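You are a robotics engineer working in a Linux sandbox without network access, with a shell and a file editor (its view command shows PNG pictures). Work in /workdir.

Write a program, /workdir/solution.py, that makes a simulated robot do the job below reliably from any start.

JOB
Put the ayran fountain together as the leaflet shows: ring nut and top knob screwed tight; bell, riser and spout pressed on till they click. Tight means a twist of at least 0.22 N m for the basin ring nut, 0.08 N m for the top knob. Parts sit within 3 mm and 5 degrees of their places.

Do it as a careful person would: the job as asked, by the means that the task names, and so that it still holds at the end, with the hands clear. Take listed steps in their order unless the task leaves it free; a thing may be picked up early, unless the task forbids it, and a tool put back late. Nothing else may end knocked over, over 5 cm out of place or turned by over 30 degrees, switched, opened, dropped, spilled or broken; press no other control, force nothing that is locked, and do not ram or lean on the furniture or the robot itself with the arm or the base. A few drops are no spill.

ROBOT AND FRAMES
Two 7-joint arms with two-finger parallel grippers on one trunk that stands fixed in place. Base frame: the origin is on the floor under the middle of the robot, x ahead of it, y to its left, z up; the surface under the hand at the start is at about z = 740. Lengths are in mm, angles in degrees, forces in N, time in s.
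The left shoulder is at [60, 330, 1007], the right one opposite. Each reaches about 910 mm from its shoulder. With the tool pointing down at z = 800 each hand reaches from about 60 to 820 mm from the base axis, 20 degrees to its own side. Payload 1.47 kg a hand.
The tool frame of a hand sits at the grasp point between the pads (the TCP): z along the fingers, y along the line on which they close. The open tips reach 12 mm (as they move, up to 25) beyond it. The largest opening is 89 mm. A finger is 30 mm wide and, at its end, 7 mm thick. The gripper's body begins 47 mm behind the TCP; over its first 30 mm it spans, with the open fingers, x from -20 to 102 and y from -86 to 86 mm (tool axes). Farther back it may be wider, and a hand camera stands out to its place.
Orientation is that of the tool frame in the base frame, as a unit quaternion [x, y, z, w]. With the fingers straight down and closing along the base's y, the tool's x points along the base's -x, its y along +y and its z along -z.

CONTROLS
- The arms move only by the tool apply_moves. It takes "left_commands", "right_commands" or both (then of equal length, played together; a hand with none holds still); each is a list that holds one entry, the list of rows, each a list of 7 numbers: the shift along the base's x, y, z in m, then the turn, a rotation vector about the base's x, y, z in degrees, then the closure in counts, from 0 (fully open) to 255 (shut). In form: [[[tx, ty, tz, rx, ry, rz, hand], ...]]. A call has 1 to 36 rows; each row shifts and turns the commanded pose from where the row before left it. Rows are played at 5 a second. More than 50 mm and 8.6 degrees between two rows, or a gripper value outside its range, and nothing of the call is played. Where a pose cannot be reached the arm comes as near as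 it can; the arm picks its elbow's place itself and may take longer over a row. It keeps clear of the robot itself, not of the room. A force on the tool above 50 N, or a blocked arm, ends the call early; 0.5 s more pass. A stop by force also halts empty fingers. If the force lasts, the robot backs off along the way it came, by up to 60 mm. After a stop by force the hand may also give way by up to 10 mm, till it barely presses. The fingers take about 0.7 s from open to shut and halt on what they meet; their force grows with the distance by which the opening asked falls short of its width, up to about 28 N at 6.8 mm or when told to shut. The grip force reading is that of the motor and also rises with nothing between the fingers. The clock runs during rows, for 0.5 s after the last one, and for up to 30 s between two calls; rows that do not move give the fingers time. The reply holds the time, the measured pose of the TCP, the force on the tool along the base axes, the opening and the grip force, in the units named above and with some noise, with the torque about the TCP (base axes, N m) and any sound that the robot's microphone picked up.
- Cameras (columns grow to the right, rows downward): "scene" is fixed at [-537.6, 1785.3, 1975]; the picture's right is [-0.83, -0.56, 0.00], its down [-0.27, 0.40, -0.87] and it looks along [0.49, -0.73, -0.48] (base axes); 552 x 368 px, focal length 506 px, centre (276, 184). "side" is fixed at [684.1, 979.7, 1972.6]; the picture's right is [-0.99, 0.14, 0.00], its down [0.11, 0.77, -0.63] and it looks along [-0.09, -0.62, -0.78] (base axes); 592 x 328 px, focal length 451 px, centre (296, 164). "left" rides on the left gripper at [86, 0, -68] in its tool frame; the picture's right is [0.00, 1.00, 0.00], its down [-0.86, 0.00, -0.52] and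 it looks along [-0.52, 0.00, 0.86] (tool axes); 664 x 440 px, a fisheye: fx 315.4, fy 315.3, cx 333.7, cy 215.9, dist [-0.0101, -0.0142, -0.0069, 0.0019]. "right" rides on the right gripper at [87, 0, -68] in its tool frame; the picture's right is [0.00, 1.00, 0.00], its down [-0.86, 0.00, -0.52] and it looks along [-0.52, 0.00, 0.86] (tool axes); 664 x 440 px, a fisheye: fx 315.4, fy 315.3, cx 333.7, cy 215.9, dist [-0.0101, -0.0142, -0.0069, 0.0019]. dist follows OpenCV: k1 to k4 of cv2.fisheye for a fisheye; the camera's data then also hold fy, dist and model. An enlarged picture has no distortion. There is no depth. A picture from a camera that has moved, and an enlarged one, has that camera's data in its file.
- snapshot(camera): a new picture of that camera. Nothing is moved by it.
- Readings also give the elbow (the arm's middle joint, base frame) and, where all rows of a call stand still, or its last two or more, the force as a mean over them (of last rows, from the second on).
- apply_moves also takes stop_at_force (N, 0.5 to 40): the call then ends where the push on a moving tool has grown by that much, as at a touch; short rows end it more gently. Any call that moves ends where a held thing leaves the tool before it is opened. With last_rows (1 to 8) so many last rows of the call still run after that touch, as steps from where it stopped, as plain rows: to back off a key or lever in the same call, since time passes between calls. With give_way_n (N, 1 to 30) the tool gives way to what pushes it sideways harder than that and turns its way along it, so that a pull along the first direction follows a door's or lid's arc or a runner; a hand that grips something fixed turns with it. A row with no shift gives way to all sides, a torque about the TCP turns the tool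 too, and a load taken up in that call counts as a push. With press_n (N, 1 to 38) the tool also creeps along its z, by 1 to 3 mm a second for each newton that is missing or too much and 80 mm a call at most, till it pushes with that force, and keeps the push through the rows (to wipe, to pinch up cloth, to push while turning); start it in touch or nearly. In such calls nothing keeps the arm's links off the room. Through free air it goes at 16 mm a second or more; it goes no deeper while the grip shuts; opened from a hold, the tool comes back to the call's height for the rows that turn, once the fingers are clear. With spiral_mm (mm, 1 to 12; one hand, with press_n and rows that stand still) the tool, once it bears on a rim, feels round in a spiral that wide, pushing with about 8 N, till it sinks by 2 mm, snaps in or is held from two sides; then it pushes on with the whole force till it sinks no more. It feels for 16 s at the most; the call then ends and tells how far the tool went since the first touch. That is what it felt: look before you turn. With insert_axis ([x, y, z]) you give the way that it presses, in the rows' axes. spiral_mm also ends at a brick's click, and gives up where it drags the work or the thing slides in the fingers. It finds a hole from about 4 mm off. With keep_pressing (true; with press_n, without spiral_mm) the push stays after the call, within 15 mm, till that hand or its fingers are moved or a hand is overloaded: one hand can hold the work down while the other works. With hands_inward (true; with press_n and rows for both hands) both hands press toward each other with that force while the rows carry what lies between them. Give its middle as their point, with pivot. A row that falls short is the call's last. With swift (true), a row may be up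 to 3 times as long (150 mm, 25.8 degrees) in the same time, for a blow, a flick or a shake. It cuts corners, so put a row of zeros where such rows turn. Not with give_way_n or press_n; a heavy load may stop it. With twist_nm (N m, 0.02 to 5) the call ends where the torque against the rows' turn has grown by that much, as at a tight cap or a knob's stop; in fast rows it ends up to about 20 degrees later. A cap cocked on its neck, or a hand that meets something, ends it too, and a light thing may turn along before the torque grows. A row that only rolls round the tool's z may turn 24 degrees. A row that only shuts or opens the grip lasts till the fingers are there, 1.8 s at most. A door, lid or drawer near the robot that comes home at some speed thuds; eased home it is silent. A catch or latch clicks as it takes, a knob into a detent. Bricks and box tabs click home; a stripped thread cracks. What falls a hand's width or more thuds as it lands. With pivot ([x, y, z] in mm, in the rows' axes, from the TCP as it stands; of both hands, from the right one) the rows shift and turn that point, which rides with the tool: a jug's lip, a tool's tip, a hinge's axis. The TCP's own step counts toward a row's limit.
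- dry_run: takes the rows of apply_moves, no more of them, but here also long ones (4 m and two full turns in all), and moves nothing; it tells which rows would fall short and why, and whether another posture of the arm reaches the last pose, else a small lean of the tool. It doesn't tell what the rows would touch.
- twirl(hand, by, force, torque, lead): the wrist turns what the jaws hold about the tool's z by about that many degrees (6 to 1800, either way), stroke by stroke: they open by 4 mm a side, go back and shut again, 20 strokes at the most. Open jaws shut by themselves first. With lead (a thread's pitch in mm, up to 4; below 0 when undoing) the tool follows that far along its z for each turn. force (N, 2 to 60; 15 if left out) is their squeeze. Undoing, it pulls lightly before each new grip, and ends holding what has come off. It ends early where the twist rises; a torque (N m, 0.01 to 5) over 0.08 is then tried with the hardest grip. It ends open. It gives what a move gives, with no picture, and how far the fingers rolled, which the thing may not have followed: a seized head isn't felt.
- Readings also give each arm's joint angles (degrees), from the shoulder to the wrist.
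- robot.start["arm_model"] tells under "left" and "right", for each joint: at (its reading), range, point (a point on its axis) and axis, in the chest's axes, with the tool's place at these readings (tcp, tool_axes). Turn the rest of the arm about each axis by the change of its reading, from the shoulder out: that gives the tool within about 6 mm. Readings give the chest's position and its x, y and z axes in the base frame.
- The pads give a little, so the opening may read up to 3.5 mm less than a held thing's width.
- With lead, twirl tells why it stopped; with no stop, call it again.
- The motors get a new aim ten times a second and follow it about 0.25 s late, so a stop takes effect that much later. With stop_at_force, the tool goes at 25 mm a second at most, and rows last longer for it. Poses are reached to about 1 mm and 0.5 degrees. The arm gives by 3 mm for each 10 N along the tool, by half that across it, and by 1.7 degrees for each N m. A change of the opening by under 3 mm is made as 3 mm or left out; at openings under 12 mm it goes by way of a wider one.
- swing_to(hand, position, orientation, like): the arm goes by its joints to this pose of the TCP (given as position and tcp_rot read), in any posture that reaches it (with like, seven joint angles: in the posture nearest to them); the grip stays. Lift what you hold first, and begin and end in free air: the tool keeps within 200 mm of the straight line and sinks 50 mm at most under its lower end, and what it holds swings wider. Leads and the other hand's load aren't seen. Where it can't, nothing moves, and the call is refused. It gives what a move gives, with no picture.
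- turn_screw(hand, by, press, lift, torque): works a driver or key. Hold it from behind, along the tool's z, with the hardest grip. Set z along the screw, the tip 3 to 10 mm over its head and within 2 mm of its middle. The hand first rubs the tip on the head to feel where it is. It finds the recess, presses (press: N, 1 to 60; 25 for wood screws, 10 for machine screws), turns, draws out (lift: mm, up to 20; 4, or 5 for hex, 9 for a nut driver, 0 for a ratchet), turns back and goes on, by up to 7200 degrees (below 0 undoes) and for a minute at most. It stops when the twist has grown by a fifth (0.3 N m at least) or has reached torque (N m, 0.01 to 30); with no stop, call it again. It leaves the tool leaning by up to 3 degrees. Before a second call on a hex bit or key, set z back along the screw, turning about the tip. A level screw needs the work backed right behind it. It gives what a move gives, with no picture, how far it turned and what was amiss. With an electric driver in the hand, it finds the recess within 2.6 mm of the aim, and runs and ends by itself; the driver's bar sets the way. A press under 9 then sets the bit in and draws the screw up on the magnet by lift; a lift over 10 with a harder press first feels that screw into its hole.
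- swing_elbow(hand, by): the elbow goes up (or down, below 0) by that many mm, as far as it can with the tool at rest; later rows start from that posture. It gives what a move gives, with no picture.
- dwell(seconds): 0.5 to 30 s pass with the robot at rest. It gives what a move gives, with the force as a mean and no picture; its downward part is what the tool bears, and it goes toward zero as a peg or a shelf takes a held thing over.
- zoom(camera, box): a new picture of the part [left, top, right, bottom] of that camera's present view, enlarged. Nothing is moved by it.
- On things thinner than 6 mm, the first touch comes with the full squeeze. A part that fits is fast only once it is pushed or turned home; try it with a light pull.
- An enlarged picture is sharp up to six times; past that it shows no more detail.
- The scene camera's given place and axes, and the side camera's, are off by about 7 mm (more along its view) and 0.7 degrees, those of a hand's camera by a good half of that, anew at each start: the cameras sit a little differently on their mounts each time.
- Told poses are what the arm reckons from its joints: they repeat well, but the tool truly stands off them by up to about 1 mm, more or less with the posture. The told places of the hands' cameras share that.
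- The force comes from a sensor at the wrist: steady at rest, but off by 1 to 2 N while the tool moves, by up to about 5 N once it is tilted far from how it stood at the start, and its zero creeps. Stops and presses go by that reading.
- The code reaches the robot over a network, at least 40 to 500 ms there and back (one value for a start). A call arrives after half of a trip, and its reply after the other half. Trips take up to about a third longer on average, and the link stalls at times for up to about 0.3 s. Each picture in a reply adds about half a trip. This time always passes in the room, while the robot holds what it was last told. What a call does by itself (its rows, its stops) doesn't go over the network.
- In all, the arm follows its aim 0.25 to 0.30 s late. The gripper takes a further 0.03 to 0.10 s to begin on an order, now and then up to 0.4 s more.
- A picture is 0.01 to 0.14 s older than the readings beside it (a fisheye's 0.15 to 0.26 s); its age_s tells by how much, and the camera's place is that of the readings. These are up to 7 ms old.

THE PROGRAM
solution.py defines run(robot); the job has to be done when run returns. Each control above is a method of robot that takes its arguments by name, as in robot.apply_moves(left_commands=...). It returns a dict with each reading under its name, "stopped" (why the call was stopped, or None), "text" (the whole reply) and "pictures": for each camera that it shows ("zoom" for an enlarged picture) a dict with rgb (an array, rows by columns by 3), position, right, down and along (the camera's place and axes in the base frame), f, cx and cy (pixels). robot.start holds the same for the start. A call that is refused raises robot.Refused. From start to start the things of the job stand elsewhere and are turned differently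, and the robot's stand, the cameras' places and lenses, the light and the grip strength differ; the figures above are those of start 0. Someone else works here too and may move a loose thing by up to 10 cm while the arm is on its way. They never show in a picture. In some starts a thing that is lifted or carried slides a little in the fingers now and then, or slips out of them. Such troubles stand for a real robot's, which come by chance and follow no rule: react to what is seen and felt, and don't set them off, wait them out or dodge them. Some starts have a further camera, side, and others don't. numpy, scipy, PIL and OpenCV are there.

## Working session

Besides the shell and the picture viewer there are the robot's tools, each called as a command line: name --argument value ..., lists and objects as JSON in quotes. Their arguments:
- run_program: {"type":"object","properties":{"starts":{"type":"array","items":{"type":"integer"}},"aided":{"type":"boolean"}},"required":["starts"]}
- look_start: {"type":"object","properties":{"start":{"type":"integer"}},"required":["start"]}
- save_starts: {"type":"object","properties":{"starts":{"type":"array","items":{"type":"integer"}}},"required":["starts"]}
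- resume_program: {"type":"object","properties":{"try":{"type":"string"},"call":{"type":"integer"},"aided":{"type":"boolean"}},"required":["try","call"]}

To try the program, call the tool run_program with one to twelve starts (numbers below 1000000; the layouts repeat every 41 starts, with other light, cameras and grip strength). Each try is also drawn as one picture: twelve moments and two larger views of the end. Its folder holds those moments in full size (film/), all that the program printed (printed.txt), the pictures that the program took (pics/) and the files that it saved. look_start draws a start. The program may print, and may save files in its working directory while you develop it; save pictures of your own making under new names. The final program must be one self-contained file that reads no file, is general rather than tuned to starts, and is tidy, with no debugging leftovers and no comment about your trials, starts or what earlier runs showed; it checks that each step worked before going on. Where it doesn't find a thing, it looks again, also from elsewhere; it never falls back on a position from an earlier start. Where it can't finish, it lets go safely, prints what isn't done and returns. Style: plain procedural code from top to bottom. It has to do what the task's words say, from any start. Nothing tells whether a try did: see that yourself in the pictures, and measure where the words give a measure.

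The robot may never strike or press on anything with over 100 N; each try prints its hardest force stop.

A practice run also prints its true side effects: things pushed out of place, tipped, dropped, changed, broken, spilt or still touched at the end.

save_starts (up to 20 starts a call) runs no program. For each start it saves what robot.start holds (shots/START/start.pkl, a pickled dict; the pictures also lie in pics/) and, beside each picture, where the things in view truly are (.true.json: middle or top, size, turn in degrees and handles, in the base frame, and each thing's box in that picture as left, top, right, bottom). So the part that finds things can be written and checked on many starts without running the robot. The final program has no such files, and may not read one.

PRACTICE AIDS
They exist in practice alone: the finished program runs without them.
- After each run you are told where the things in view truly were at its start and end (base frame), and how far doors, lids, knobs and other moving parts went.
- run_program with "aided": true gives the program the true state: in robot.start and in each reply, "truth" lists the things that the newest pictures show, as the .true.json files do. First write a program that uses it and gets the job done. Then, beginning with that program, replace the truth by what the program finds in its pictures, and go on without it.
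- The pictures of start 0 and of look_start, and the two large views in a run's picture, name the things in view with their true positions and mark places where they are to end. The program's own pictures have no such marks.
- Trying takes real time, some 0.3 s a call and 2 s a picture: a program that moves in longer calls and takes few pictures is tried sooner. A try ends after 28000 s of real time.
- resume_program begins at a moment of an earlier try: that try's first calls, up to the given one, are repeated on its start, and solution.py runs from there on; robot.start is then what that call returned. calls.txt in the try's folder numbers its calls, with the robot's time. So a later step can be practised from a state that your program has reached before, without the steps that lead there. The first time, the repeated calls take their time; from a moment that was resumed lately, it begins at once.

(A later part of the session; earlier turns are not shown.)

```bash
cd /workdir; cat src/30_motion.py src/40_vision.py
```

```text
# ------------------------------------------------------------------ the arms
def call(control, **arguments):
    reply = getattr(job.robot, control)(**arguments)
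    if "left_position" in reply:
        job.reading = reply
    return reply


def tool(hand):
    return pose(job.reading[hand + "_position"], Rotation.from_quat(job.reading[hand + "_tcp_rot"]).as_matrix())


def width(hand):
    return job.reading[hand + "_gripper_width"]


def tip(opening):
    """How far the finger tips reach beyond the TCP."""
    return np.sqrt(50 ** 2 - (opening / 2 - 11) ** 2) - 25


def hand_boxes(opening):
    """The hand as boxes (low corner, high corner) in its tool frame."""
    inner, end = opening / 2, tip(opening)
    knuckle = 53 + 0.37 * opening
    finger = [((-15, inner, end - 42), (15, inner + 7.5, end)), ((-8, inner, end - 45), (8, inner + 14, end - 11)),
              ((-14, inner, end - 62), (14, inner + 22, end - 39)), ((-8, inner, end - 95), (8, knuckle, end - 56))]
    mirrored = [((a[0], -b[1], a[2]), (b[0], -a[1], b[2])) for a, b in finger]
    body = [((-24, -51, -90), (24, 51, -47)), ((-38, -51, -185), (38, 51, -90)), ((-48, -51, -260), (48, 51, -185)),
            ((-56, -20, -120), (-30, 20, -83)), ((40, -14, -100), (106, 14, -66))]
    return np.array(finger + mirrored + body, float)


def posture(hand, positions, along):
    """The elbow-up arm that has its TCP at these positions and its tool along these directions.

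    Returns the wrist, its distance from the shoulder, the forearm's direction, and the
    direction across the tool from which the last joint counts its roll.
    """
    flange = positions - 247 * along - job.shoulder[hand]
    forearm = unit(flange * (1, 1, 0))
    for _ in range(4):
        outward = unit(forearm - along * dot(forearm, along))
        wrist = flange - 76 * outward
        stretch = np.linalg.norm(wrist, axis=-1, keepdims=True)
        dip = np.arccos(np.clip((stretch ** 2 + 351.2 ** 2 - 297.7 ** 2) / (2 * stretch * 351.2), -1, 1)) + 0.222
        line = wrist / stretch
        forearm = line * np.cos(dip) - unit(Z - line * line[..., 2:]) * np.sin(dip)
    return wrist + job.shoulder[hand], stretch[..., 0], forearm, outward


def roll_of(hand, frames):
    outward = posture(hand, frames[..., :3, 3], frames[..., :3, 2])[3]
    return np.degrees(np.arctan2(dot(outward, frames[..., :3, 1]), dot(outward, frames[..., :3, 0])))[..., 0]


def strain(hand, frames):
    """How near the poses bring the arm to its limits; it cannot be relied on from 1 up."""
    _, stretch, forearm, _ = posture(hand, frames[..., :3, 3], frames[..., :3, 2])
    bend = angle(forearm, frames[..., :3, 2])
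    nearness = [(stretch - 590) / 50, (260 - stretch) / 50, (40 - bend) / 20, (bend - 105) / 20,
                (np.abs(roll_of(hand, frames)) - 105) / 40]
    return np.clip(np.max(nearness, axis=0), 0, None)


def rolled(hand, position, along, roll):
    """The tool pose with the last joint at about this roll; at 0 the camera is on the far side."""
    return aimed(position, along, posture(hand, position, along)[3]) @ turn(Z, -roll)


def glide(hand, start, goal, first_roll):
    """Poses along a straight line, turning the way that the last joint allows."""
    last_roll = roll_of(hand, goal)
    span = max(np.linalg.norm(goal[:3, 3] - start[:3, 3]) / 28,
               (abs(last_roll - first_roll) + angle(start[:3, 2], goal[:3, 2])) / 5)
    parts = np.linspace(0, 1, int(span) + 3)[1:]
    parts = 0.5 * parts + 0.25 * (1 - np.cos(np.pi * parts))
    blends = [start + t * (goal - start) for t in parts]
    return [rolled(hand, blend[:3, 3], unit(blend[:3, 2]), first_roll + t * (last_roll - first_roll))
            for t, blend in zip(parts, blends)]


def present_roll(hand):
    joint = job.reading[hand + "_joint angles"][6] * (1 if hand == "left" else -1)
    roll = roll_of(hand, tool(hand))
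    return roll + 360 * round((joint - roll) / 360)


def rows_through(hand, frames, longest=40):
    rows = []
    for a, b in zip([tool(hand), *frames], frames):
        shift, rotation = b[:3, 3] - a[:3, 3], turn_between(a, b)
        count = int(max(np.linalg.norm(shift) / longest, np.linalg.norm(rotation) / 8.4)) + 1
        rows += [[*(shift / 1000 / count), *(rotation / count)]] * count
    return rows


def play(hand, rows, rest=0, **options):
    """Play rows of shift and turn, then rest for some rows; returns the last reply."""
    rows = [[*map(float, row), job.closure[hand]] for row in rows + [[0] * 6] * rest]
    for first in range(0, len(rows), 36):
        reply = call("apply_moves", **{hand + "_commands": [rows[first:first + 36]]}, **options)
        if reply["stopped"]:
            break
    return reply


def line(hand, goal, step=20, rest=1, **options):
    return play(hand, rows_through(hand, [goal], step), rest, **options)


def settle(hand, goal, tolerance=0.45):
    """Work the last bit of error out of the tool's pose; the joints stick a little."""
    for _ in range(5):
        error = np.r_[goal[:3, 3] - tool(hand)[:3, 3], turn_between(tool(hand), goal)]
        if np.linalg.norm(error * (1, 1, 0.5, 0.6, 0.6, 0.2)) < tolerance:
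            return
        play(hand, [list(0.7 * error * (1e-3, 1e-3, 1e-3, 1, 1, 1))], 2)


def set_opening(hand, opening):
    job.closure[hand] = int(np.clip(round((OPEN - opening) / 0.349), 0, 255))
    play(hand, [], 1)
    return width(hand)


# ----------------------------------------------------------- outline fitting
def solid_of(profiles):
    """The half section of stacked profiles as a bitmap of 8 cells a millimetre, a little shrunk."""
    corners = [np.round(np.array(profile, float) * 8).astype(np.int32) for profile in profiles]
    width, top = np.vstack(corners).max(0) + 3
    bitmap = np.zeros((top + 1, width), np.uint8)
    for polygon in corners:
        cv2.fillPoly(bitmap, [polygon + (0, 1)], 1)
    return cv2.erode(bitmap, np.ones((3, 3), np.uint8))[1:]


def model_of(name):
    if name not in job.models:
        profile = THINGS[name]["profile"]
        job.models[name] = dict(profiles=[profile], rods=rods_of(name), solid=solid_of([profile]),
                                lobes=THINGS[name].get("lobes", (0, 0)), pivot=Z * height(name) / 2)
    return job.models[name]


def behind_solid(solid, points, eye):
    """Which points a body of revolution hides from the eye, all in the body's frame."""
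    top, radius = np.array(solid.shape) / 8
    bound, rays = np.hypot(top / 2, radius), unit(eye - points)
    nearest = dot(Z * top / 2 - points, rays)
    result = np.linalg.norm(points + rays * nearest - Z * top / 2, axis=1) < bound
    along = np.maximum(nearest[result] - bound, 0) + np.cumsum(np.linspace(0.35, max(0.35, bound / 35), 140))
    samples = points[result, None] + rays[result, None] * along[..., None]
    row = np.round(samples[..., 2] * 8).astype(int)
    column = np.round(np.hypot(samples[..., 0], samples[..., 1]) * 8).astype(int)
    result[result] = solid[np.clip(row, -1, solid.shape[0] - 1), np.minimum(column, solid.shape[1] - 1)].any(1)
    return result


def behind_box(low, high, points, eye):
    """Which points a box hides from the eye, all in the box's frame."""
    span = eye - points + 1e-9
    ends = np.stack([(low - points) / span, (high - points) / span])
    enter, leave = ends.min(0).max(1), ends.max(0).min(1)
    return (enter < leave) & (leave > 0) & (enter < 1)


def hidden(view, points):
    """Which points (base frame) the hands and what else stands in the view hide."""
    result = np.zeros(len(points), bool)
    for tool, boxes in view["hands"]:
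        local, eye = carry(inverse(tool), points), carry(inverse(tool), view["eye"])
        for low, high in boxes:
            result |= behind_box(low, high, local, eye)
    for name, frame in view["screens"]:
        back = inverse(frame)
        result |= behind_solid(model_of(name)["solid"], carry(back, points), carry(back, view["eye"]))
    return result


def outline(view, model, frame):
    """Points on the model's visible edges, and the edges' directions there (base frame)."""
    eye = carry(inverse(frame), view["eye"])
    points, tangents = [], []

    def add_line(a, b):
        count = int(np.clip(np.linalg.norm(b - a) / 1.5, 4, 24))
        points.append(a + np.linspace(0.1, 0.9, count)[:, None] * (b - a))
        tangents.append(np.tile(unit(b - a), (count, 1)))

    for profile in model["profiles"]:
        corners = np.array(profile, float)
        sides = unit(np.roll(corners, -1, 0) - corners)
        for (r, z), (r1, z1), before, after in zip(corners, np.roll(corners, -1, 0), np.roll(sides, 1, 0), sides):
            if r == 0:
                continue
            count, depth = model["lobes"] if r > 0.9 * corners[:, 0].max() and z < 16 else (0, 0)
            a = np.linspace(0, 2 * np.pi, int(np.clip(3 * r + 4 * count, 12, 70)), endpoint=False)[:, None]
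            out, along = np.cos(a) * X + np.sin(a) * Y, np.cos(a) * Y - np.sin(a) * X
            ring = (r + depth * (1 + np.cos(count * a))) * out + z * Z
            facing = [dot(eye - ring, rise * out - spread * Z)[:, 0] > 0 for spread, rise in (before, after)]
            shows = (count > 0 or angle(before, after) > 42) | (facing[0] != facing[1])
            points.append(ring[shows])
            tangents.append(unit(r * along - depth * count * np.sin(count * a) * out)[shows])
            if r1 > 0 and z1 - z > 2:
                grazing = (r + (r1 - r) / (z1 - z) * (eye[2] - z)) / np.hypot(eye[0], eye[1])
                for side in (-1, 1) if abs(grazing) < 1 else ():
                    b = np.arctan2(eye[1], eye[0]) + side * np.arccos(grazing)
                    out = np.array([np.cos(b), np.sin(b), 0])
                    crest = 1.7 * depth * (r == r1)
                    add_line((r + crest) * out + z * Z, (r1 + crest) * out + z1 * Z)
    for a, b, radius in model["rods"]:
        for side in (-1, 1) if radius else (0,):
            aside = side * radius * unit(np.cross(b - a, eye - a))
            add_line(a + aside, b + aside)
    points, tangents = np.vstack(points), np.vstack(tangents)
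    if model["solid"] is not None:
        seen = ~behind_solid(model["solid"], points, eye)
        points, tangents = points[seen], tangents[seen]
    points, tangents = carry(frame, points * model.get("squash", 1)), tangents @ frame[:3, :3].T
    seen = ~hidden(view, points)
    return points[seen], tangents[seen]


def project(view, points):
    local = (points - view["eye"]) @ view["axes"]
    return view["centre"] + view["f"] * local[..., :2] / np.maximum(local[..., 2:], 1e-3)


def normals(view, points, tangents):
    along = unit(project(view, points + 0.1 * tangents) - project(view, points) + 1e-9)
    return np.c_[-along[:, 1], along[:, 0]]


def in_picture(view, pixels):
    return ((pixels > 4) & (pixels < np.array(view["rgb"].shape[1::-1]) - 5)).all(-1)


def edge_field(view, blur):
    """Per pixel, how clearly an edge runs there (0 to 1) times the phasor of twice its direction."""
    blur = round(max(1.0, blur), 1)
    if blur not in view["fields"]:
        image = cv2.GaussianBlur(view["rgb"].astype(np.float32), (0, 0), blur)
        gx, gy = (cv2.Sobel(image, cv2.CV_32F, *order, scale=blur / 8) for order in ((1, 0), (0, 1)))
        field = (gx * gx - gy * gy).sum(2) + 2j * (gx * gy).sum(2)
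        field /= np.abs(field) + 4 + 3 * np.median(np.abs(field))
        field[[0, -1]] = field[:, [0, -1]] = 0
        view["fields"][blur] = field.astype(np.complex64)
    return view["fields"][blur]


def match(view, points, tangents, shifts, blur):
    """For each shift of the outline, how well the picture's edges run along it (up to 1)."""
    field = edge_field(view, blur)
    normal = normals(view, points, tangents)
    phasor = ((normal[:, 0] - 1j * normal[:, 1]) ** 2).astype(np.complex64)
    local = ((points - view["eye"]) @ view["axes"]).astype(np.float32)
    local = local + (shifts @ view["axes"]).astype(np.float32)[:, None]
    scale = view["f"] / np.maximum(local[..., 2], 1)
    column, row = (np.clip(local[..., k] * scale + view["centre"][k] + 0.5, 0, field.shape[1 - k] - 1).astype(int)
                   for k in (0, 1))
    return (field[row, column] @ phasor).real / len(points)


def grid(first, second, reach, cell):
    """Shifts along two directions, out to the reach."""
    ticks = np.arange(-round(reach / cell), round(reach / cell) + 1) * cell
    a, b = (v.ravel() for v in np.meshgrid(ticks, ticks))
    return (np.outer(a, first) + np.outer(b, second))[np.hypot(a, b) <= reach + cell / 2]


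def scale_at(view, point):
    """Pixels a millimetre."""
    return view["f"] / max((point - view["eye"]) @ view["axes"][:, 2], 1)


def search(view, model, guesses, shifts, cell):
    """Each guess at its best shift, as (score, pose), the best first."""
    blur = 0.6 * cell * scale_at(view, carry(guesses[0], model["pivot"]))
    results = []
    for guess in guesses:
        points, tangents = outline(view, model, guess)
        if len(points) > 20:
            some = slice(None, None, len(points) // 130 + 1)
            scores = match(view, points[some], tangents[some], shifts, blur)
            results.append((scores.max(), shifted(guess, shifts[scores.argmax()])))
    return sorted(results, key=lambda result: -result[0])


def nearest_edges(view, pixels, normal, reach):
    """How far along each normal the most telling edge lies, in pixels, and how strong it is."""
    steps = np.arange(-reach - 1, reach + 1.01, 0.5)
    line = (pixels[:, None] + normal[:, None] * steps[:, None]).astype(np.float32)
    colours = cv2.remap(view["smooth"], line[..., 0], line[..., 1], cv2.INTER_LINEAR,
                        borderMode=cv2.BORDER_REPLICATE)
    slope, steps = np.linalg.norm(colours[:, 4:] - colours[:, :-4], axis=2) / 2, steps[3:-3]
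    before, here, after = slope[:, :-2], slope[:, 1:-1], slope[:, 2:]
    peaks = here * (here >= before) * (here >= after)
    k = np.arange(len(pixels)), (peaks / (peaks + 10) * np.exp(-0.5 * (steps / (0.6 * reach)) ** 2)).argmax(1)
    fine = 0.5 * (before[k] - after[k]) / np.minimum(before[k] - 2 * here[k] + after[k], -1e-6)
    return steps[k[1]] + 0.5 * np.clip(fine, -0.5, 0.5), peaks[k]


def refine(view, model, frame, axes, spread, slack):
    """Pull the model onto the picture's edges; returns (score, pose).

    spread is how far the pose may well be off along (mm) and about (degrees) the three
    axes, and slack how far from the model (mm) an edge is looked for at first.
    """
    spread = np.r_[spread[:3], np.radians(spread[3:])] + 1e-6
    scale = scale_at(view, carry(frame, model["pivot"]))
    moved = np.zeros(6)
    for reach in np.geomspace(max(3.0, slack * scale), 3.0, 7):
        points, tangents = outline(view, model, frame)
        seen = in_picture(view, project(view, points))
        if seen.sum() < 20:
            return 0.0, frame
        points, tangents, pivot = points[seen], tangents[seen], carry(frame, model["pivot"])
        pixels, normal = project(view, points), normals(view, points, tangents)
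        offset, strength = nearest_edges(view, pixels, normal, reach)
        weight = 0.5 * strength / (strength + 5) / (1 + (offset / (0.4 * reach)) ** 2) ** 2
        motions = [*axes.T, *(np.cross(axis, points - pivot) for axis in axes.T)]
        slopes = np.hstack([dot(project(view, points + 1e-3 * m) - pixels, normal) * 1e3 for m in motions])
        step = np.linalg.solve(slopes.T @ (slopes * weight[:, None]) + np.diag(spread ** -2),
                               slopes.T @ (weight * offset) - moved / spread ** 2)
        moved += step
        frame = pose(pivot + axes @ step[:3]) @ turn(axes @ step[3:], np.degrees(1)) @ pose(-pivot) @ frame
    points, tangents = outline(view, model, frame)
    seen = in_picture(view, project(view, points))
    if seen.sum() < 20:
        return 0.0, frame
    score = match(view, points[seen], tangents[seen], np.zeros((1, 3)), 0.15 * scale)[0]
    return score * min(1.0, 2 * seen.mean()), frame


def locate(view, model, guesses, axes, reach, spread, cell=1.0, shifts=None):
    """Search round the guesses in the plane of the first two axes, then refine; returns (score, pose)."""
    first, second = axes.T[:2]
    coarse = search(view, model, guesses, grid(first, second, reach, cell) if shifts is None else shifts, cell)
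    fits = [refine(view, model, fine, axes, spread, cell)
            for _, found in coarse[:3]
            for _, fine in search(view, model, [found], grid(first, second, 4 * cell, cell / 2), cell / 2)]
    return max(fits, key=lambda fit: fit[0], default=(0.0, guesses[0]))
```

```bash
cd /workdir; cat src/50_camera.py src/60_plan.py
```

```text
# ---------------------------------------------------------- the hand cameras
def told_camera(picture):
    axes = np.c_[picture["right"], picture["down"], picture["along"]]
    return pose(picture["position"], Rotation.from_matrix(axes).as_matrix())


def picture_of(hand, points, margin, screens=()):
    """An enlarged picture that covers the points (base frame) and a margin round them, ready for fitting."""
    lens = job.lens[hand]
    local = carry(inverse(tool(hand) @ job.camera[hand]), points)
    off_axis = np.hypot(local[:, :1], local[:, 1:2]) + 1e-9
    pixels = (lens["cx"], lens["cy"]) + lens["f"] * np.arctan2(off_axis, local[:, 2:]) * local[:, :2] / off_axis
    size = lens["rgb"].shape[1::-1]
    border = lens["f"] * margin / np.linalg.norm(local, axis=1, keepdims=True)
    low = np.clip((pixels - border).min(0), 0, np.subtract(size, 40))
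    high = np.clip((pixels + border).max(0), low + 40, size)
    picture = call("zoom", camera=hand, box=[int(v) for v in (*low, *high)])["pictures"]["zoom"]
    camera = tool(hand) @ job.camera[hand]
    rgb = np.ascontiguousarray(picture["rgb"], np.uint8)
    hands = [(tool(h), hand_boxes(width(h))[:-1 if h == hand else None]) for h in (BUILDER, HELPER)]
    return dict(rgb=rgb, smooth=cv2.GaussianBlur(rgb.astype(np.float32), (0, 0), 1.2), fields={},
                eye=camera[:3, 3], axes=camera[:3, :3], f=picture["f"], hands=hands,
                centre=np.array([picture["cx"], picture["cy"]]) - 0.5, screens=list(screens))


def calibrate(hand):
    """Measure how the camera sits on the hand, from the outline of the open fingers."""
    edges = [(np.multiply(a, (1, side, 1)), np.multiply(b, (1, side, 1)), 0)
             for a, b in FINGER_EDGES for side in (-1, 1)]
    fingers = dict(profiles=[], rods=edges, solid=None, pivot=np.zeros(3))
    job.camera[hand] = job.told_mount[hand]
    view = picture_of(hand, carry(tool(hand), [(20, y, z) for y, z in ((-75, -30), (75, -30), (0, 15), (0, -55))]), 0)
    view["hands"] = []
    guesses = [shifted(tool(hand), depth * view["axes"][:, 2]) for depth in np.arange(-20, 20.1, 1.25)]
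    score, seen = locate(view, fingers, guesses, view["axes"], 9, (3, 3, 3, 0.7, 0.7, 0.7), 0.7)
    job.camera[hand] = inverse(seen) @ tool(hand) @ job.told_mount[hand]
    return score


def begin(robot):
    job.robot, job.reading = robot, robot.start
    job.models, job.lens, job.told_mount, job.camera, job.shoulder = {}, {}, {}, {}, {}
    job.clouds, job.at, job.held, job.built = {}, {}, {}, ["base"]
    job.closure = {BUILDER: 0, HELPER: 0}
    for hand in (BUILDER, HELPER):
        job.shoulder[hand] = np.add(robot.start["chest position"], robot.start["arm_model"][hand]["point"][0])
        job.lens[hand] = robot.start["pictures"][hand]
        job.camera[hand] = job.told_mount[hand] = inverse(tool(hand)) @ told_camera(job.lens[hand])


# ------------------------------------------------------------------ planning
def cloud(name):
    """Points all over a thing's surface, in its own frame."""
    if name in job.clouds:
        return job.clouds[name]
    if name == "leaflet":
        sheet = [y * Y + w * UP_THE_SHEET for y in np.linspace(-210, 210, 43) for w in np.linspace(0, 300, 31)]
        prop = [(x, y, z) for y in (-210, 210) for x in range(10, 191, 10) for z in range(0, min(265, 2 * x), 10)]
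        points = [sheet, prop]
    else:
        corners = np.array(THINGS[name]["profile"], float)
        gap = np.clip(corners[:, 0].max() / 12, 3, 7)
        points = []
        for a, b in zip(corners, np.roll(corners, -1, 0)):
            for r, z in np.linspace(a, b, int(np.linalg.norm(b - a) / gap) + 1, endpoint=False):
                around = np.linspace(0, 2 * np.pi, 4 * int(1.5 * r / gap + 1), endpoint=False)
                points.append(np.c_[r * np.cos(around), r * np.sin(around), z + 0 * around])
        for a, b, radius in rods_of(name):
            for centre in np.linspace(a, b, int(np.linalg.norm(b - a) / gap) + 2):
                points.append(centre + radius * np.vstack([np.eye(3), -np.eye(3)]) if radius else [centre])
    job.clouds[name] = np.vstack(points)
    return job.clouds[name]


def size(name):
    """The radius of the ball that holds the thing."""
    return np.linalg.norm(cloud(name) - Z * height(name) / 2, axis=1).max()


def surroundings(things, without=()):
    return np.vstack([carry(frame, cloud(name)) for name, frame in things.items() if name not in without])


def seat(name, base):
    return shifted(base, Z * THINGS[name]["seat"])


def gap_to_boxes(frame, boxes, points):
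    """The least distance, up to 30 mm, from the points to boxes that are given in the frame."""
    local = carry(inverse(frame), points)
    local = local[((local > boxes[:, 0].min(0) - 30) & (local < boxes[:, 1].max(0) + 30)).all(1)][:, None]
    outside = np.maximum(np.maximum(boxes[:, 0] - local, local - boxes[:, 1]), 0)
    return np.sqrt((outside ** 2).sum(2).min(initial=900))


def lowest(frame, boxes):
    return frame[2, 3] + (boxes * frame[2, :3]).min(1).sum(1).min()


def room(hand, frame, opening, points, sweep=0.0):
    """The gap between the points and the arm, which comes to this pose along the tool's z."""
    boxes = hand_boxes(opening)
    boxes[:, 0, 2] -= sweep
    wrist, _, forearm, _ = posture(hand, frame[:3, 3], frame[:3, 2])
    arm = min(np.linalg.norm(points - wrist + back * forearm, axis=1).min() for back in (0, 90)) - 70
    return min(gap_to_boxes(frame, boxes, points), arm)


def backed(frame, distance):
    return frame @ pose(-distance * Z)


def reach_to(name):
    """The height on a part down to which the tips go when they take it from its top."""
    return max(THINGS[name]["grip"][1], THINGS[name].get("share", 0)) + 2.2


def pinches(name, frame, leaning):
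    """Tool poses that take the thing, each with the length of its axis that the pads then cover."""
    thickness, low, high = THINGS[name]["grip"]
    end = tip(thickness)
    if name == "basin":
        rim = aimed((89.5, 0, 25), (-0.38, 0, -0.925), Y)
        return [(backed(frame @ turn(Z, yaw) @ rim @ turn(Z, flip), end), 20)
                for yaw in range(0, 360, 10) for flip in (0, 180)]
    pitches = (0, -10, 10, -20, 20, -30, 30, -40, 40) if leaning else (0,)
    if lies(frame):
        yaws, floor = heading(frame[:3, 2]) + np.array([0, 180]), TABLE + 2.5
        rolls, slides = ((0, -10, 10, -18, 18, -26, 26), range(-24, 25, 4)) if leaning else ((0,), (0,))
        low, high = (low, high) if leaning else (THINGS[name]["share"] - 30, THINGS[name]["share"])
    else:
        yaws, floor = heading(frame[:3, 1]) + np.arange(0, 360, 180 if name == "spout" else 15), frame[2, 3] + reach_to(name)
        rolls, slides = (0,), (0, -5, 5, -10, 10) if leaning else (0,)
    stretch = carry(frame, np.outer(np.linspace(low, high, 24), Z))
    fingers = hand_boxes(thickness + 10)
    fingers[:, 1, 2] += end - tip(thickness + 10)
    results = []
    for yaw, roll, pitch in product(yaws, rolls, pitches):
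        tilted = pose(stretch.mean(0)) @ turn(Z, yaw) @ turn(X, roll) @ turn(Y, 180 + pitch)
        for slide in slides:
            grip = tilted @ pose(slide * X)
            grip = backed(grip, (lowest(grip, fingers[[0, 1, 4, 5]]) - floor) / grip[2, 2])
            local = carry(inverse(grip), stretch)
            covered = (high - low) * np.mean((np.abs(local[:, 0]) < 14) & (local[:, 2] < end - 0.8))
            if covered >= 4.5:
                results.append((grip, covered - 0.1 * abs(slide)))
    return results


def best_grip(hand, name, frame, others, leaning, near=None):
    """The easiest way for the hand to take the thing from among the other points, as (cost, pose, opening)."""
    options = pinches(name, frame, leaning)
    grips = np.array([grip for grip, _ in options])
    strains = np.maximum(strain(hand, grips), strain(hand, shifted(grips, 60 * Z)))
    costs = (angle(grips[:, :3, 2], -Z) + 25 * strains ** 2 + 0.03 * np.abs(roll_of(hand, grips))
             - 3 * np.minimum([covered for _, covered in options], 10))
    if near is not None:
        costs += 0.3 * angle(grips[:, :3, 0], near[:3, 0])
    thickness = THINGS[name]["grip"][0]
    own = carry(frame, cloud(name))
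    others = others[np.linalg.norm(others - frame[:3, 3], axis=1) < 600]
    best = (np.inf, None, None)
    for k in np.argsort(costs):
        if costs[k] >= best[0]:
            break
        if strains[k] >= 1 or name != "basin" and gap_to_boxes(grips[k], hand_boxes(thickness + 4), own) < 0.8:
            continue
        for spare, cost in ((20, 0), (14, 1), (9, 6)):
            boxes = hand_boxes(thickness + spare)
            gap = min(room(hand, grips[k], thickness + spare, others, 70),
                      room(hand, shifted(grips[k], 50 * Z), thickness, others))
            if gap >= 3 and lowest(grips[k], boxes) > TABLE + 1 and gap_to_boxes(grips[k], boxes, own) > 0.8:
                cost += costs[k] + 3 * max(0, 12 - gap)
                best = min(best, (cost, grips[k], thickness + spare), key=lambda option: option[0])
    return best


def taker(frame):
    return HELPER if lies(frame) else BUILDER


def at_turn_of(name):
    """All that will be in the way when it is this part's turn, or till then."""
    things = {**job.at, **{earlier: seat(earlier, job.site) for earlier in ["base"] + ORDER[:ORDER.index(name)]}}
    track = [carry(frame, cloud("base")) for frame in np.linspace(job.at["base"], job.site, 4)]
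    return np.vstack([surroundings(things, [name]), *track[:3 * (apart(job.at["base"], job.site) > 10)]])


def is_handy(name, frame):
    """Whether a part that rests like this can be taken for mounting when its turn comes."""
    others = at_turn_of(name)
    free = cKDTree(others).query(carry(frame, cloud(name)))[0].min() > 3
    return free and best_grip(taker(frame), name, frame, others, False)[1] is not None


def free_spot(hand, name, rest, opening):
    """Where the hand should set down the part, which it took from the pose rest."""
    points = np.vstack([surroundings(job.at), at_turn_of(name)])
    spots = np.array(list(product(range(340, 701, 20), range(-380, 441, 20))), float)
    centre = middle(name, rest) * (1, 1, 0)
    margin = cKDTree(points[:, :2]).query(spots)[0] - np.linalg.norm((carry(rest, cloud(name)) - centre)[:, :2], axis=1).max()
    spots, margin = spots[margin > 12], margin[margin > 12]
    frames = np.array([pose((*spot, 0)) @ turn(Z, yaw) @ pose(-centre) @ rest
                       for spot in spots for yaw in range(0, 360, 30)])
    grips = frames @ inverse(job.held[hand][1])
    strains = np.maximum(strain(hand, grips), strain(hand, shifted(grips, 50 * Z)))
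    for next_hand in (taker(rest), hand):
        distance = np.linalg.norm(spots - job.shoulder[next_hand][:2], axis=1)
        costs = 40 * strains ** 2 + 0.03 * np.abs(roll_of(hand, grips)) + np.repeat(
            0.06 * np.linalg.norm(spots - centre[:2], axis=1) + 0.6 * np.maximum(0, 60 - margin)
            + 0.4 * np.maximum(0, np.abs(distance - 480) - 130), 12)
        for k in np.argsort(costs + 1e3 * (strains >= 0.9))[:150]:
            if strains[k] < 0.9 and room(hand, grips[k], opening, points, 70) > 8 and (
                    is_handy(name, frames[k]) if next_hand == taker(rest)
                    else best_grip(hand, name, frames[k], points, False)[1] is not None):
                return frames[k]
    return rest


def raised(hand, frame, level):
    """The pose lifted to the level, and drawn toward the shoulder as far as the arm needs."""
    frame = shifted(frame, Z * max(0, level - frame[2, 3]))
    while posture(hand, frame[:3, 3], frame[:3, 2])[1] > 638:
        frame = shifted(frame, 5 * unit((job.shoulder[hand] - frame[:3, 3]) * (1, 1, 0)))
    return frame


def route(hand, goal):
    """Poses that bring the hand and its load to the goal, well over all that lies about."""
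    points = surroundings(job.at)
    tree, start, opening = cKDTree(points), tool(hand), width(hand)
    load = carry(job.held[hand][1], cloud(job.held[hand][0])) if hand in job.held else np.zeros((1, 3))
    load = load[::len(load) // 400 + 1]
    far = np.linalg.norm(goal[:2, 3] - start[:2, 3]) > 40
    best = (-np.inf, None)
    for level in TABLE + np.array([0, 120, 160, 200, 250, 300, 360]):
        frames, roll = [start], present_roll(hand)
        for stop in (raised(hand, start, level), raised(hand, goal, level), goal):
            if not np.allclose(stop, frames[-1], atol=0.01):
                frames += glide(hand, frames[-1], stop, roll)
                roll = roll_of(hand, stop)
        gaps = [min(room(hand, frame, opening, points),
                    tree.query(carry(frame, load), distance_upper_bound=30)[0].min()) for frame in frames]
        across = [frame for frame in frames
                  if min(np.linalg.norm(frame[:2, 3] - end[:2, 3]) for end in (start, goal)) > 15]
        over = min([min(lowest(frame, hand_boxes(opening)), carry(frame, load)[:, 2].min()) for frame in across],
                   default=np.inf) - TABLE
        worth = min(20, min(gaps) + 20 - min(20, gaps[0], gaps[-1])) - max(0, 72 - over) * far
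        if worth > best[0] + 1:
            best = (worth, frames[1:], min(gaps))
        if worth > 19:
            break
    if best[2] < 1 < min(gaps[0], gaps[-1]):
        raise Trouble("no clear way for the %s arm" % hand)
    return best[1]
```

```bash
cd /workdir; cat src/70_handle.py src/80_build.py; cat tools/dev.py tools/b.sh tools/lg.sh tools/ov.sh
```

```text
# ------------------------------------------------------------------ handling
def holds(hand, name):
    thickness = THINGS[name]["grip"][0]
    return job.reading[hand + "_finger_force"] > 1.5 and max(0.8, thickness - 4.5) < width(hand) < thickness + 2.5


def check_load(hand):
    """Raise if the fingers have lost what they held."""
    if hand in job.held and not holds(hand, job.held[hand][0]):
        raise Trouble("the %s slipped out of the fingers" % job.held.pop(hand)[0])


def travel(hand, goal):
    reply = play(hand, rows_through(hand, route(hand, goal)), 2)
    check_load(hand)
    if reply["stopped"] or apart(tool(hand), goal) > 8:
        raise Trouble("the %s arm did not get there (%s)" % (hand, reply["stopped"]))


def park(hand):
    goal = rolled(hand, np.array([300, 420 if hand == "left" else -420, 1080.0]), -Z, 0)
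    if apart(tool(hand), goal) > 20:
        travel(hand, goal)


def others_in(name):
    return [(other, frame) for other, frame in job.at.items() if other not in (name, "leaflet")]


def turned_guesses(name, frame, turns):
    """The pose turned about the vertical through the thing's middle, where that makes a difference."""
    centre = pose(middle(name, frame))
    turns = turns if lies(frame) or "rods" in THINGS[name] else [0]
    return [centre @ turn(Z, degrees) @ inverse(centre) @ frame for degrees in turns]


def look_closely(hand, name):
    """Measure a thing that should be about where it was last seen; returns how far off it was."""
    frame = job.at[name]
    view = picture_of(hand, carry(frame, cloud(name)), 14, others_in(name))
    guesses = turned_guesses(name, frame, range(-15, 16, 5))
    score, found = locate(view, model_of(name), guesses, np.eye(3), 14, (3, 3, 0.7, 0, 0, 6))
    if score < 0.3:
        del job.at[name]
        raise Trouble("the %s is not where it was" % name)
    job.at[name] = shifted(found, Z * (frame[2, 3] - found[2, 3]))
    return np.linalg.norm(middle(name, found) - middle(name, frame))


def look_in_hand(hand):
    """Measure how the part sits between the pads."""
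    name, hold = job.held[hand]
    model, spread = model_of(name), (3, 1.5, 0.5, 1.5, 3, 4)
    if name == "gasket":
        hold = aimed(hold[:3, 3], hold[:3, 2], X)
        model = dict(model, squash=(1, width(hand) / THINGS[name]["grip"][0], 1))
    if name == "basin":
        spread = (3, 3, 3, 3, 3, 3)
    frame, axes = tool(hand) @ hold, tool(hand)[:3, :3]
    view = picture_of(hand, carry(frame, cloud(name)[np.hypot(*cloud(name).T[:2]) < 75]), 10)
    pads = tool(hand) @ pose(Z * (tip(width(hand)) - 8))
    guesses = [pads @ turn(X if name == "basin" else Y, degrees) @ inverse(pads) @ frame
               for degrees in (0, -2, 2, -5, 5, -10, 10, -17, 17)]
    score, found = locate(view, model, guesses, axes[:, [0, 2, 1]], 8, spread, 0.7)
    if score < 0.3:
        raise Trouble("the %s does not sit in the fingers as it should" % name)
    job.held[hand] = name, inverse(tool(hand)) @ found


def squeeze(hand, name):
    """Shut the fingers on the part, gently on the rubber gasket, and tell whether they hold it."""
    set_opening(hand, THINGS[name]["grip"][0] - (3.6 if name == "gasket" else 9))
    play(hand, [], 3)
    return holds(hand, name)


def pick(hand, name, leaning):
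    park(HELPER if hand == BUILDER else BUILDER)
    grip = None
    for _ in range(4):
        _, wanted, opening = best_grip(hand, name, job.at[name], surroundings(job.at, [name]), leaning, grip)
        if wanted is None:
            raise Trouble("no room to take the %s" % name)
        set_opening(hand, opening)
        if grip is not None and apart(wanted, grip) < 6 > angle(wanted[:3, 0], grip[:3, 0]):
            break
        grip = wanted
        travel(hand, raised(hand, backed(grip, 60), 0))
        look_closely(hand, name)
    depth = 45 if name == "basin" else 28
    line(hand, backed(wanted, depth), rest=2)
    settle(hand, backed(wanted, depth), 0.9)
    reply = line(hand, wanted, step=5, stop_at_force=6)
    reached = not reply["stopped"] or apart(tool(hand), wanted) < 2.5
    if not (reached and squeeze(hand, name)):
        set_opening(hand, opening)
        line(hand, backed(wanted, 60))
        raise Trouble("the fingers missed the %s" % name)
    hold = inverse(tool(hand)) @ job.at.pop(name)
    job.held[hand] = name, hold if name == "basin" else shifted(hold, -Y * middle(name, hold)[1])
    return opening


def lift(hand, rise):
    line(hand, shifted(tool(hand), Z * rise), step=10)
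    check_load(hand)


def let_go(hand, opening, back):
    name, hold = job.held.pop(hand)
    job.at[name] = tool(hand) @ hold
    set_opening(hand, opening)
    line(hand, backed(tool(hand), back), step=12)


def set_down(hand, spot, opening):
    name = job.held[hand][0]
    travel(hand, shifted(spot, 40 * Z) @ inverse(job.held[hand][1]))
    look_in_hand(hand)
    goal = spot @ inverse(job.held[hand][1])
    line(hand, shifted(goal, 25 * Z), step=10, rest=0)
    line(hand, shifted(goal, -2 * Z), step=3, stop_at_force=7 if name == "basin" else 3)
    if tool(hand)[2, 3] > goal[2, 3] + 5:
        lift(hand, 50)
        raise Trouble("something lies where the %s was to go" % name)
    let_go(hand, opening, 60)
    job.at[name] = spot


def relocate(name):
    """Bring a part that is too far off or hemmed in to where it can be taken for mounting."""
    rest, others = job.at[name], surroundings(job.at, [name])
    hand = min((BUILDER, HELPER),
               key=lambda hand: best_grip(hand, name, rest, others, True)[0] + 20 * (hand != taker(rest)))
    opening = pick(hand, name, True)
    rest = tool(hand) @ job.held[hand][1]
    lift(hand, 45)
    set_down(hand, free_spot(hand, name, rest, opening), opening)


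def end_on(name, frame):
    """The builder's pose for taking the part from its top, the camera facing ahead."""
    across = frame[:3, 1] * np.sign(frame[0, 1]) if name == "spout" else X
    return aimed(carry(frame, Z * (reach_to(name) + tip(THINGS[name]["grip"][0]))), -frame[:3, 2], across)


def meeting_pose(name):
    """Where the helper holds the part out: low down, clear of everything and not over the basin."""
    hold, points = job.held[HELPER][1], surroundings(job.at)
    costs = {}
    for spot in product((340, 400, 460, 520), range(-180, 181, 60), (850, 900, 960, 1020)):
        giving = aimed(spot, (0, 1, -1), np.sign(hold[0, 2]) * (Y + Z))
        taking = end_on(name, giving @ hold)
        limits = max(strain(hand, backed(frame, back))
                     for hand, frame in ((HELPER, giving), (BUILDER, taking)) for back in (0, 80))
        gap = min(room(HELPER, giving, 50, points, 70), room(BUILDER, taking, 50, points, 90))
        over_basin = np.linalg.norm(spot[:2] - job.at["base"][:2, 3]) < 150
        costs[spot] = 100 * limits ** 2 + 10 * max(0, 25 - gap) + 0.2 * spot[2] + 40 * over_basin
    return aimed(min(costs, key=costs.get), (0, 1, -1), np.sign(hold[0, 2]) * (Y + Z))


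def hand_over(name):
    """Pass the part from the helper, which holds it from the side, to the builder."""
    opening = THINGS[name]["grip"][0] + 16
    travel(HELPER, meeting_pose(name))
    look_in_hand(HELPER)
    frame = tool(HELPER) @ job.held[HELPER][1]
    set_opening(BUILDER, opening)
    travel(BUILDER, backed(end_on(name, frame), height(name) - reach_to(name) + 35))
    check_load(HELPER)
    view = picture_of(BUILDER, carry(frame, cloud(name)), 10)
    score, frame = locate(view, model_of(name), [frame], view["axes"], 7, (2, 2, 1, 1.5, 1.5, 1.5), 0.7)
    if score < 0.3:
        raise Trouble("the %s is not where the helper should hold it" % name)
    goal = end_on(name, frame)
    line(BUILDER, backed(goal, height(name) - reach_to(name) + 8), rest=2)
    line(BUILDER, backed(goal, 6), step=5, rest=2, stop_at_force=5)
    settle(BUILDER, backed(goal, 6), 0.7)
    line(BUILDER, goal, step=3, rest=2, stop_at_force=4)
    if apart(tool(BUILDER), goal) > 3 or not squeeze(BUILDER, name):
        set_opening(BUILDER, opening)
        line(BUILDER, backed(goal, 90))
        raise Trouble("the builder missed the %s" % name)
    hold = inverse(tool(BUILDER)) @ frame
    job.held = {BUILDER: (name, shifted(hold, -Y * middle(name, hold)[1]))}
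    set_opening(HELPER, THINGS[name]["grip"][0] + 11)
    line(HELPER, backed(tool(HELPER), 70), step=12)
    check_load(BUILDER)
    park(HELPER)
    return opening


def fetch(name):
    """Get the part into the builder's fingers, along the tool's axis; returns the opening that frees it."""
    for _ in range(2):
        if not is_handy(name, job.at[name]):
            relocate(name)
    hand = taker(job.at[name])
    opening = pick(hand, name, False)
    lift(hand, 45)
    return opening if hand == BUILDER else hand_over(name)


# ------------------------------------------------------------------ building
def stack_model(names):
    """The base with these parts on it as one model; the topmost parts hide the lower ones."""
    key = tuple(names)
    if key not in job.models:
        profiles = [[(r, z + THINGS[name]["seat"]) for r, z in THINGS[name]["profile"]] for name in names]
        job.models[key] = dict(profiles=profiles, rods=[], solid=solid_of(profiles), lobes=(0, 0),
                               pivot=Z * max(z for profile in profiles for _, z in profile))
    return job.models[key]


def move_fountain(shift):
    for name in job.built:
        job.at[name] = shifted(job.at[name], shift)


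def look_at_host(name):
    """Measure the part that takes this one; returns the pose at which this one will sit."""
    host = THINGS[name]["host"]
    load = [(job.held[BUILDER][0], tool(BUILDER) @ job.held[BUILDER][1])] if BUILDER in job.held else []
    frame = job.at[host]
    near_top = np.linalg.norm(cloud(host) - Z * height(host), axis=1) < (200 if name in ("gasket", "basin") else 45)
    view = picture_of(BUILDER, carry(frame, cloud(host)[near_top]), 10, load + others_in(host))
    score, found = locate(view, model_of(host), [frame], np.eye(3), 7, (2, 2, 0.5, 0, 0, 2), 0.7)
    if score < 0.3:
        raise Trouble("the %s is not where it was" % host)
    shift = (found - frame)[:3, 3] * (1, 1, 0)
    return shifted(seat(name, job.at["base"]), (frame[:3, 3] - job.at["base"][:3, 3]) * (1, 1, 0) + shift)


def seating_turn(name):
    """The turn about the fountain's axis at which the arm can best set the part in its place."""
    hold, points = job.held[BUILDER][1], surroundings(job.at, job.built)
    step = 360 // THINGS[name]["fold"] if "fold" in THINGS[name] else 15
    costs = {}
    for yaw in range(90 * (name == "spout"), 360, step):
        low = seat(name, job.at["base"]) @ turn(Z, yaw) @ inverse(hold)
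        high = shifted(low, Z * (THINGS[name]["entry"] + 30))
        costs[yaw] = (25 * max(strain(BUILDER, low), strain(BUILDER, high)) ** 2 + 0.03 * abs(roll_of(BUILDER, low))
                      + 3 * max(0, 20 - room(BUILDER, low, width(BUILDER), points)))
    return turn(Z, min(costs, key=costs.get))


def above_seat(name, place):
    """How far the held part is above its place."""
    return (tool(BUILDER) @ job.held[BUILDER][1])[2, 3] - place[2, 3]


def line_up(name):
    """Bring the held part over its place till it nearly meets the fountain; returns that place."""
    spin, entry = seating_turn(name), THINGS[name]["entry"]
    aside = {"basin": 140, "dish": 50}.get(name, 25)
    hover = shifted(seat(name, job.at["base"]) @ spin, Z * (entry + 38)) @ inverse(job.held[BUILDER][1])
    hover = shifted(hover, -aside * hover[:3, 0])
    travel(BUILDER, raised(BUILDER, hover, 0))
    look_in_hand(BUILDER)
    place = look_at_host(name) @ spin
    goal = place @ inverse(job.held[BUILDER][1])
    line(BUILDER, shifted(goal, Z * (entry + 25)), step=12)
    line(BUILDER, shifted(goal, Z * (entry + 4)), step=5, rest=2, stop_at_force=5)
    settle(BUILDER, shifted(goal, Z * (entry + 4)))
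    check_load(BUILDER)
    return place


def lower(name, place, force, down_to=-2.0):
    depth = above_seat(name, place) - down_to
    count = int(depth / 3) + 1
    play(BUILDER, [[0, 0, -depth / count / 1000, 0, 0, 0]] * count, 2, stop_at_force=force)
    return above_seat(name, place)




# ---- dev harness
import pickle, os, sys, time
NAMES={"base":"fountain base","gasket":"basin gasket","basin":"copper basin","ring nut":"basin ring nut","impeller":"pump impeller","bell":"pump bell","riser":"riser tube","dish":"foam dish","spout":"twin spout","knob":"top knob","stand":"tube stand","leaflet":"leaflet"}
DEV=SimpleNamespace(n=0,truth={},pic=0,log=None,verbose=True,keep=False)
def log(*a):
    if DEV.log is None: DEV.log=open('log.txt','w')
    print(*a,file=DEV.log,flush=True)
def eat(r):
    tr=r.get('truth')
    if isinstance(tr,dict): tr=tr.get('things',tr)
    for t in tr or []: DEV.truth[t['name']]=t
_call=call
def call(control,**a):
    r=_call(control,**a); DEV.n+=1; eat(r)
    if control not in('zoom','snapshot'):
        h=a.get('hand') or ('left' if 'left_commands' in a else 'right')
        opts={k:v for k,v in a.items() if not k.endswith('commands') and k!='hand'}
        extra=[l for l in r['text'].split('\n') if not l.startswith(('left','right','chest','time')) and l.strip()]
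        if h+'_position' in r:
            log(DEV.n,'t%.0f'%r['time'],control[:5],h[0],opts or '',len(a[h+'_commands'][0]) if control=='apply_moves' else '',r[h+'_position'],'F',r[h+'_wrist_force'],'T',r[h+'_ft_torque'],'w',r[h+'_gripper_width'],'g',r[h+'_finger_force'],'|',' / '.join(extra).replace('the force on the tool changed by as much as was asked','TOUCH').replace("; the commanded pose now lies on the row's line, as far along as the tool got",'').replace('; the commanded pose is now the measured one',''))
        else: log(DEV.n,control,r['text'])
    return r
def overlay(view,model,frame,tag):
    im=view['rgb'].copy()
    try:
        p,_=outline(view,model,frame)
        for u,v in project(view,p): cv2.circle(im,(int(u*16),int(v*16)),20,(0,255,255),-1,cv2.LINE_AA,4)
    except Exception as e: log('overlay',e)
    cv2.putText(im,tag,(5,650),0,.7,(255,0,255),2)
    cv2.imwrite('o_%03d_%d.jpg'%(DEV.n,DEV.pic),im[...,::-1]); DEV.pic+=1
_locate=locate
def locate(view,model,guesses,*a,**k):
    s,f=_locate(view,model,guesses,*a,**k)
    name=[n for n,m in job.models.items() if m['solid'] is model['solid']]; who=sys._getframe(1).f_code.co_name
    if DEV.verbose and who not in ('scan','find_leaflet'):
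        g=guesses[0] if who=='look_in_hand' else guesses[len(guesses)//2]
        ax=tool(sys._getframe(1).f_locals['hand'])[:3,:3] if who=='look_in_hand' else np.eye(3)
        log(DEV.n,'FIT',who,name,'%.2f'%s,'at',f[:3,3].round(1),'moved',((f[:3,3]-g[:3,3])@ax).round(1),(turn_between(g,f)@ax).round(1))
        pickle.dump(dict(view={k:v for k,v in view.items() if k not in('smooth','fields','rgb')},png=cv2.imencode('.png',view['rgb'])[1],name=name,who=who,found=f,guess=g,score=s),open('v_%03d_%d.pkl'%(DEV.n,DEV.pic),'wb')) if DEV.keep else 0
        overlay(view,model,f,'%d %s %s %.2f'%(DEV.n,who,name,s))
    return s,f
def checkpoint(tag):
    log('== checkpoint',tag,'call',DEV.n)
    pickle.dump(({k:v for k,v in job.__dict__.items() if k!='robot'},DEV.n,DEV.truth),open('cp_%s.pkl'%tag.replace(' ','_'),'wb'))
def restore(robot,path):
    import glob; path=glob.glob('/workdir/runs/'+path)[0]
    d,DEV.n,DEV.truth=pickle.load(open(path,'rb')); job.__dict__.update(d); job.robot=robot; job.models={}; job.clouds={}
    log('restored',path,DEV.n,job.reading['time'],robot.start.get('time'))
def seed_truth(robot,riser_heading):
    eat(robot.start)
    for n,tn in NAMES.items():
        if tn not in DEV.truth: continue
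        t=DEV.truth[tn]; c=np.array(t['centre'],float)
        if n=='leaflet':
            F=pose([*c[:2],TABLE])@turn(Z,t['yaw']+90); job.at[n]=F@pose(-94*X); continue
        yaw={'spout':t['yaw']-90,'riser':riser_heading}.get(n,t['yaw'])
        job.at[n]=resting(n,c,yaw,t['tilt']>45)
def true_of(n):
    eat(job.robot.snapshot(camera='scene')); DEV.n+=1
    t=DEV.truth[NAMES[n]]; log('TRUE',n,t['centre'],'yaw',t['yaw'],'tilt',t['tilt'],t['foot_top_z'])
#!/bin/bash
# build solution.py from the modules; with + the dev harness and stdin are appended
cd /workdir; cat src/[1-9]*.py > solution.py
if [ "$1" = "+" ]; then cat tools/dev.py - >> solution.py; fi
python3 -c "import ast;ast.parse(open('/workdir/solution.py').read())"
#!/bin/bash
# show the log of the newest (or given) run from a call number on
d=${2:-$(ls -d /workdir/runs/* | tail -1)}
awk -v n=${1:-0} '($1+0>=n){on=1} on' $d/log.txt | sed -e "s/'stop_at_force'/saf/; s/, /,/g; s/  */ /g" | cut -c1-${3:-330}
#!/bin/bash
# montage of the newest run's overlays from a call number on
d=${4:-$(ls -d /workdir/runs/* | tail -1)}
python3 /workdir/tools/mont.py /tmp/m.png ${2:-4} ${3:-390} $(ls $d/o_* | awk -F'/o_' -v n=${1:-0} '($2+0>=n)')
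```

```bash
cd /workdir; cat tools/truth.py tools/mont.py; ls shots | head -3; ls shots/17 shots/17/pics; cat /tmp/t.py; cat /tmp/r2.py
```

```text
import json,glob,pickle,sys
def truth(s):
    T={}
    for f in glob.glob(f'/workdir/shots/{s}/pics/*.true.json'):
        for t in json.load(open(f))['things']:
            T[t['name']]=t
    return T
if __name__=='__main__':
    for s in range(44):
        T=truth(s)
        print('start',s, len(T))
        if s<5:
          for n in sorted(T):
            t=T[n]; print('   ',n,t['centre'],t['size'],t['yaw'],t['tilt'],t['foot_top_z'], {k:v for k,v in t.items() if k not in ('name','centre','size','yaw','tilt','foot_top_z','box')})
import sys
from PIL import Image, ImageDraw
import os
out=sys.argv[1]; cols=int(sys.argv[2]); size=int(sys.argv[3]); fs=sys.argv[4:]
ims=[Image.open(f).convert('RGB') for f in fs]
hh=max(int(im.height*size/im.width) for im in ims); hh=min(hh,size)
rows=(len(ims)+cols-1)//cols
W=Image.new('RGB',(cols*size,rows*hh))
for i,(im,f) in enumerate(zip(ims,fs)):
    s=min(size/im.width,hh/im.height); im=im.resize((int(im.width*s),int(im.height*s)),Image.LANCZOS)
    ImageDraw.Draw(im).text((3,3),os.path.basename(f)[:-4],fill=(255,0,255))
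    W.paste(im,((i%cols)*size,(i//cols)*hh))
W.save(out)
0
1
10
shots/17:
pics
start.pkl

shots/17/pics:
000_left.json
000_left.png
000_left.true.json
000_right.json
000_right.png
000_right.true.json
000_scene.json
000_scene.png
000_scene.true.json
000_side.json
000_side.png
000_side.true.json
import sys,pickle,time; sys.path.insert(0,'/workdir'); sys.path.insert(0,'/workdir/tools')
import os; os.chdir('/tmp')
import solution as S
from solution import *
from truth import truth
for s in range(41):
    r=SimpleNamespace(start=pickle.load(open(f'/workdir/shots/{s}/start.pkl','rb')))
    begin(r); DEV.truth=truth(s); seed_truth(r,60)
    out=[]; t0=time.time()
    for n in ORDER:
        h=HELPER if lies(job.at[n]) else BUILDER
        if best_grip(h,n,job.at[n],job.at,False)[1] is not None: continue
        res=[best_grip(h,n,job.at[n],job.at,True) for h in (BUILDER,HELPER)]
        k=int(np.argmin([x[0] for x in res])); g=res[k][1]
        out.append(n+':'+('NONE' if g is None else 'LR'[k]+'%d'%angle(g[:3,2],-Z)))
    print(s,'%.1fs'%(time.time()-t0),*out)
def run(robot):
    restore(robot,'020*/cp_riser.pkl'); job.at['riser']=resting('riser',np.array([559.,-167]),-121,True)
    for name in ORDER[5:]:
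        checkpoint(name)
        op=fetch(name); true_of(name)
        place=line_up(name)
        log('above',lower(name,place,6)); true_of(name)
        checkpoint(name+'_on')
        if name in('riser','spout'):
          for n in (10,16,22,28,34):
            r=play(BUILDER,[],8,press_n=n,give_way_n=1.5); log('above',above_seat(name,place),turn_between(place,tool(BUILDER)@job.held[BUILDER][1]).round(1)); true_of(name)
            if 'snap' in r['text']: break
        if name=='knob':
          for i in range(4):
            r=call('twirl',hand=BUILDER,by=1500,force=15,torque=0.12,lead=1)
            log('above',above_seat(name,place)); true_of(name); true_of('spout')
            if 'twist' in r['text']: break
        let_go(BUILDER,op,70); job.built.append(name); job.at[name]=place; true_of(name)
    park(BUILDER)
```

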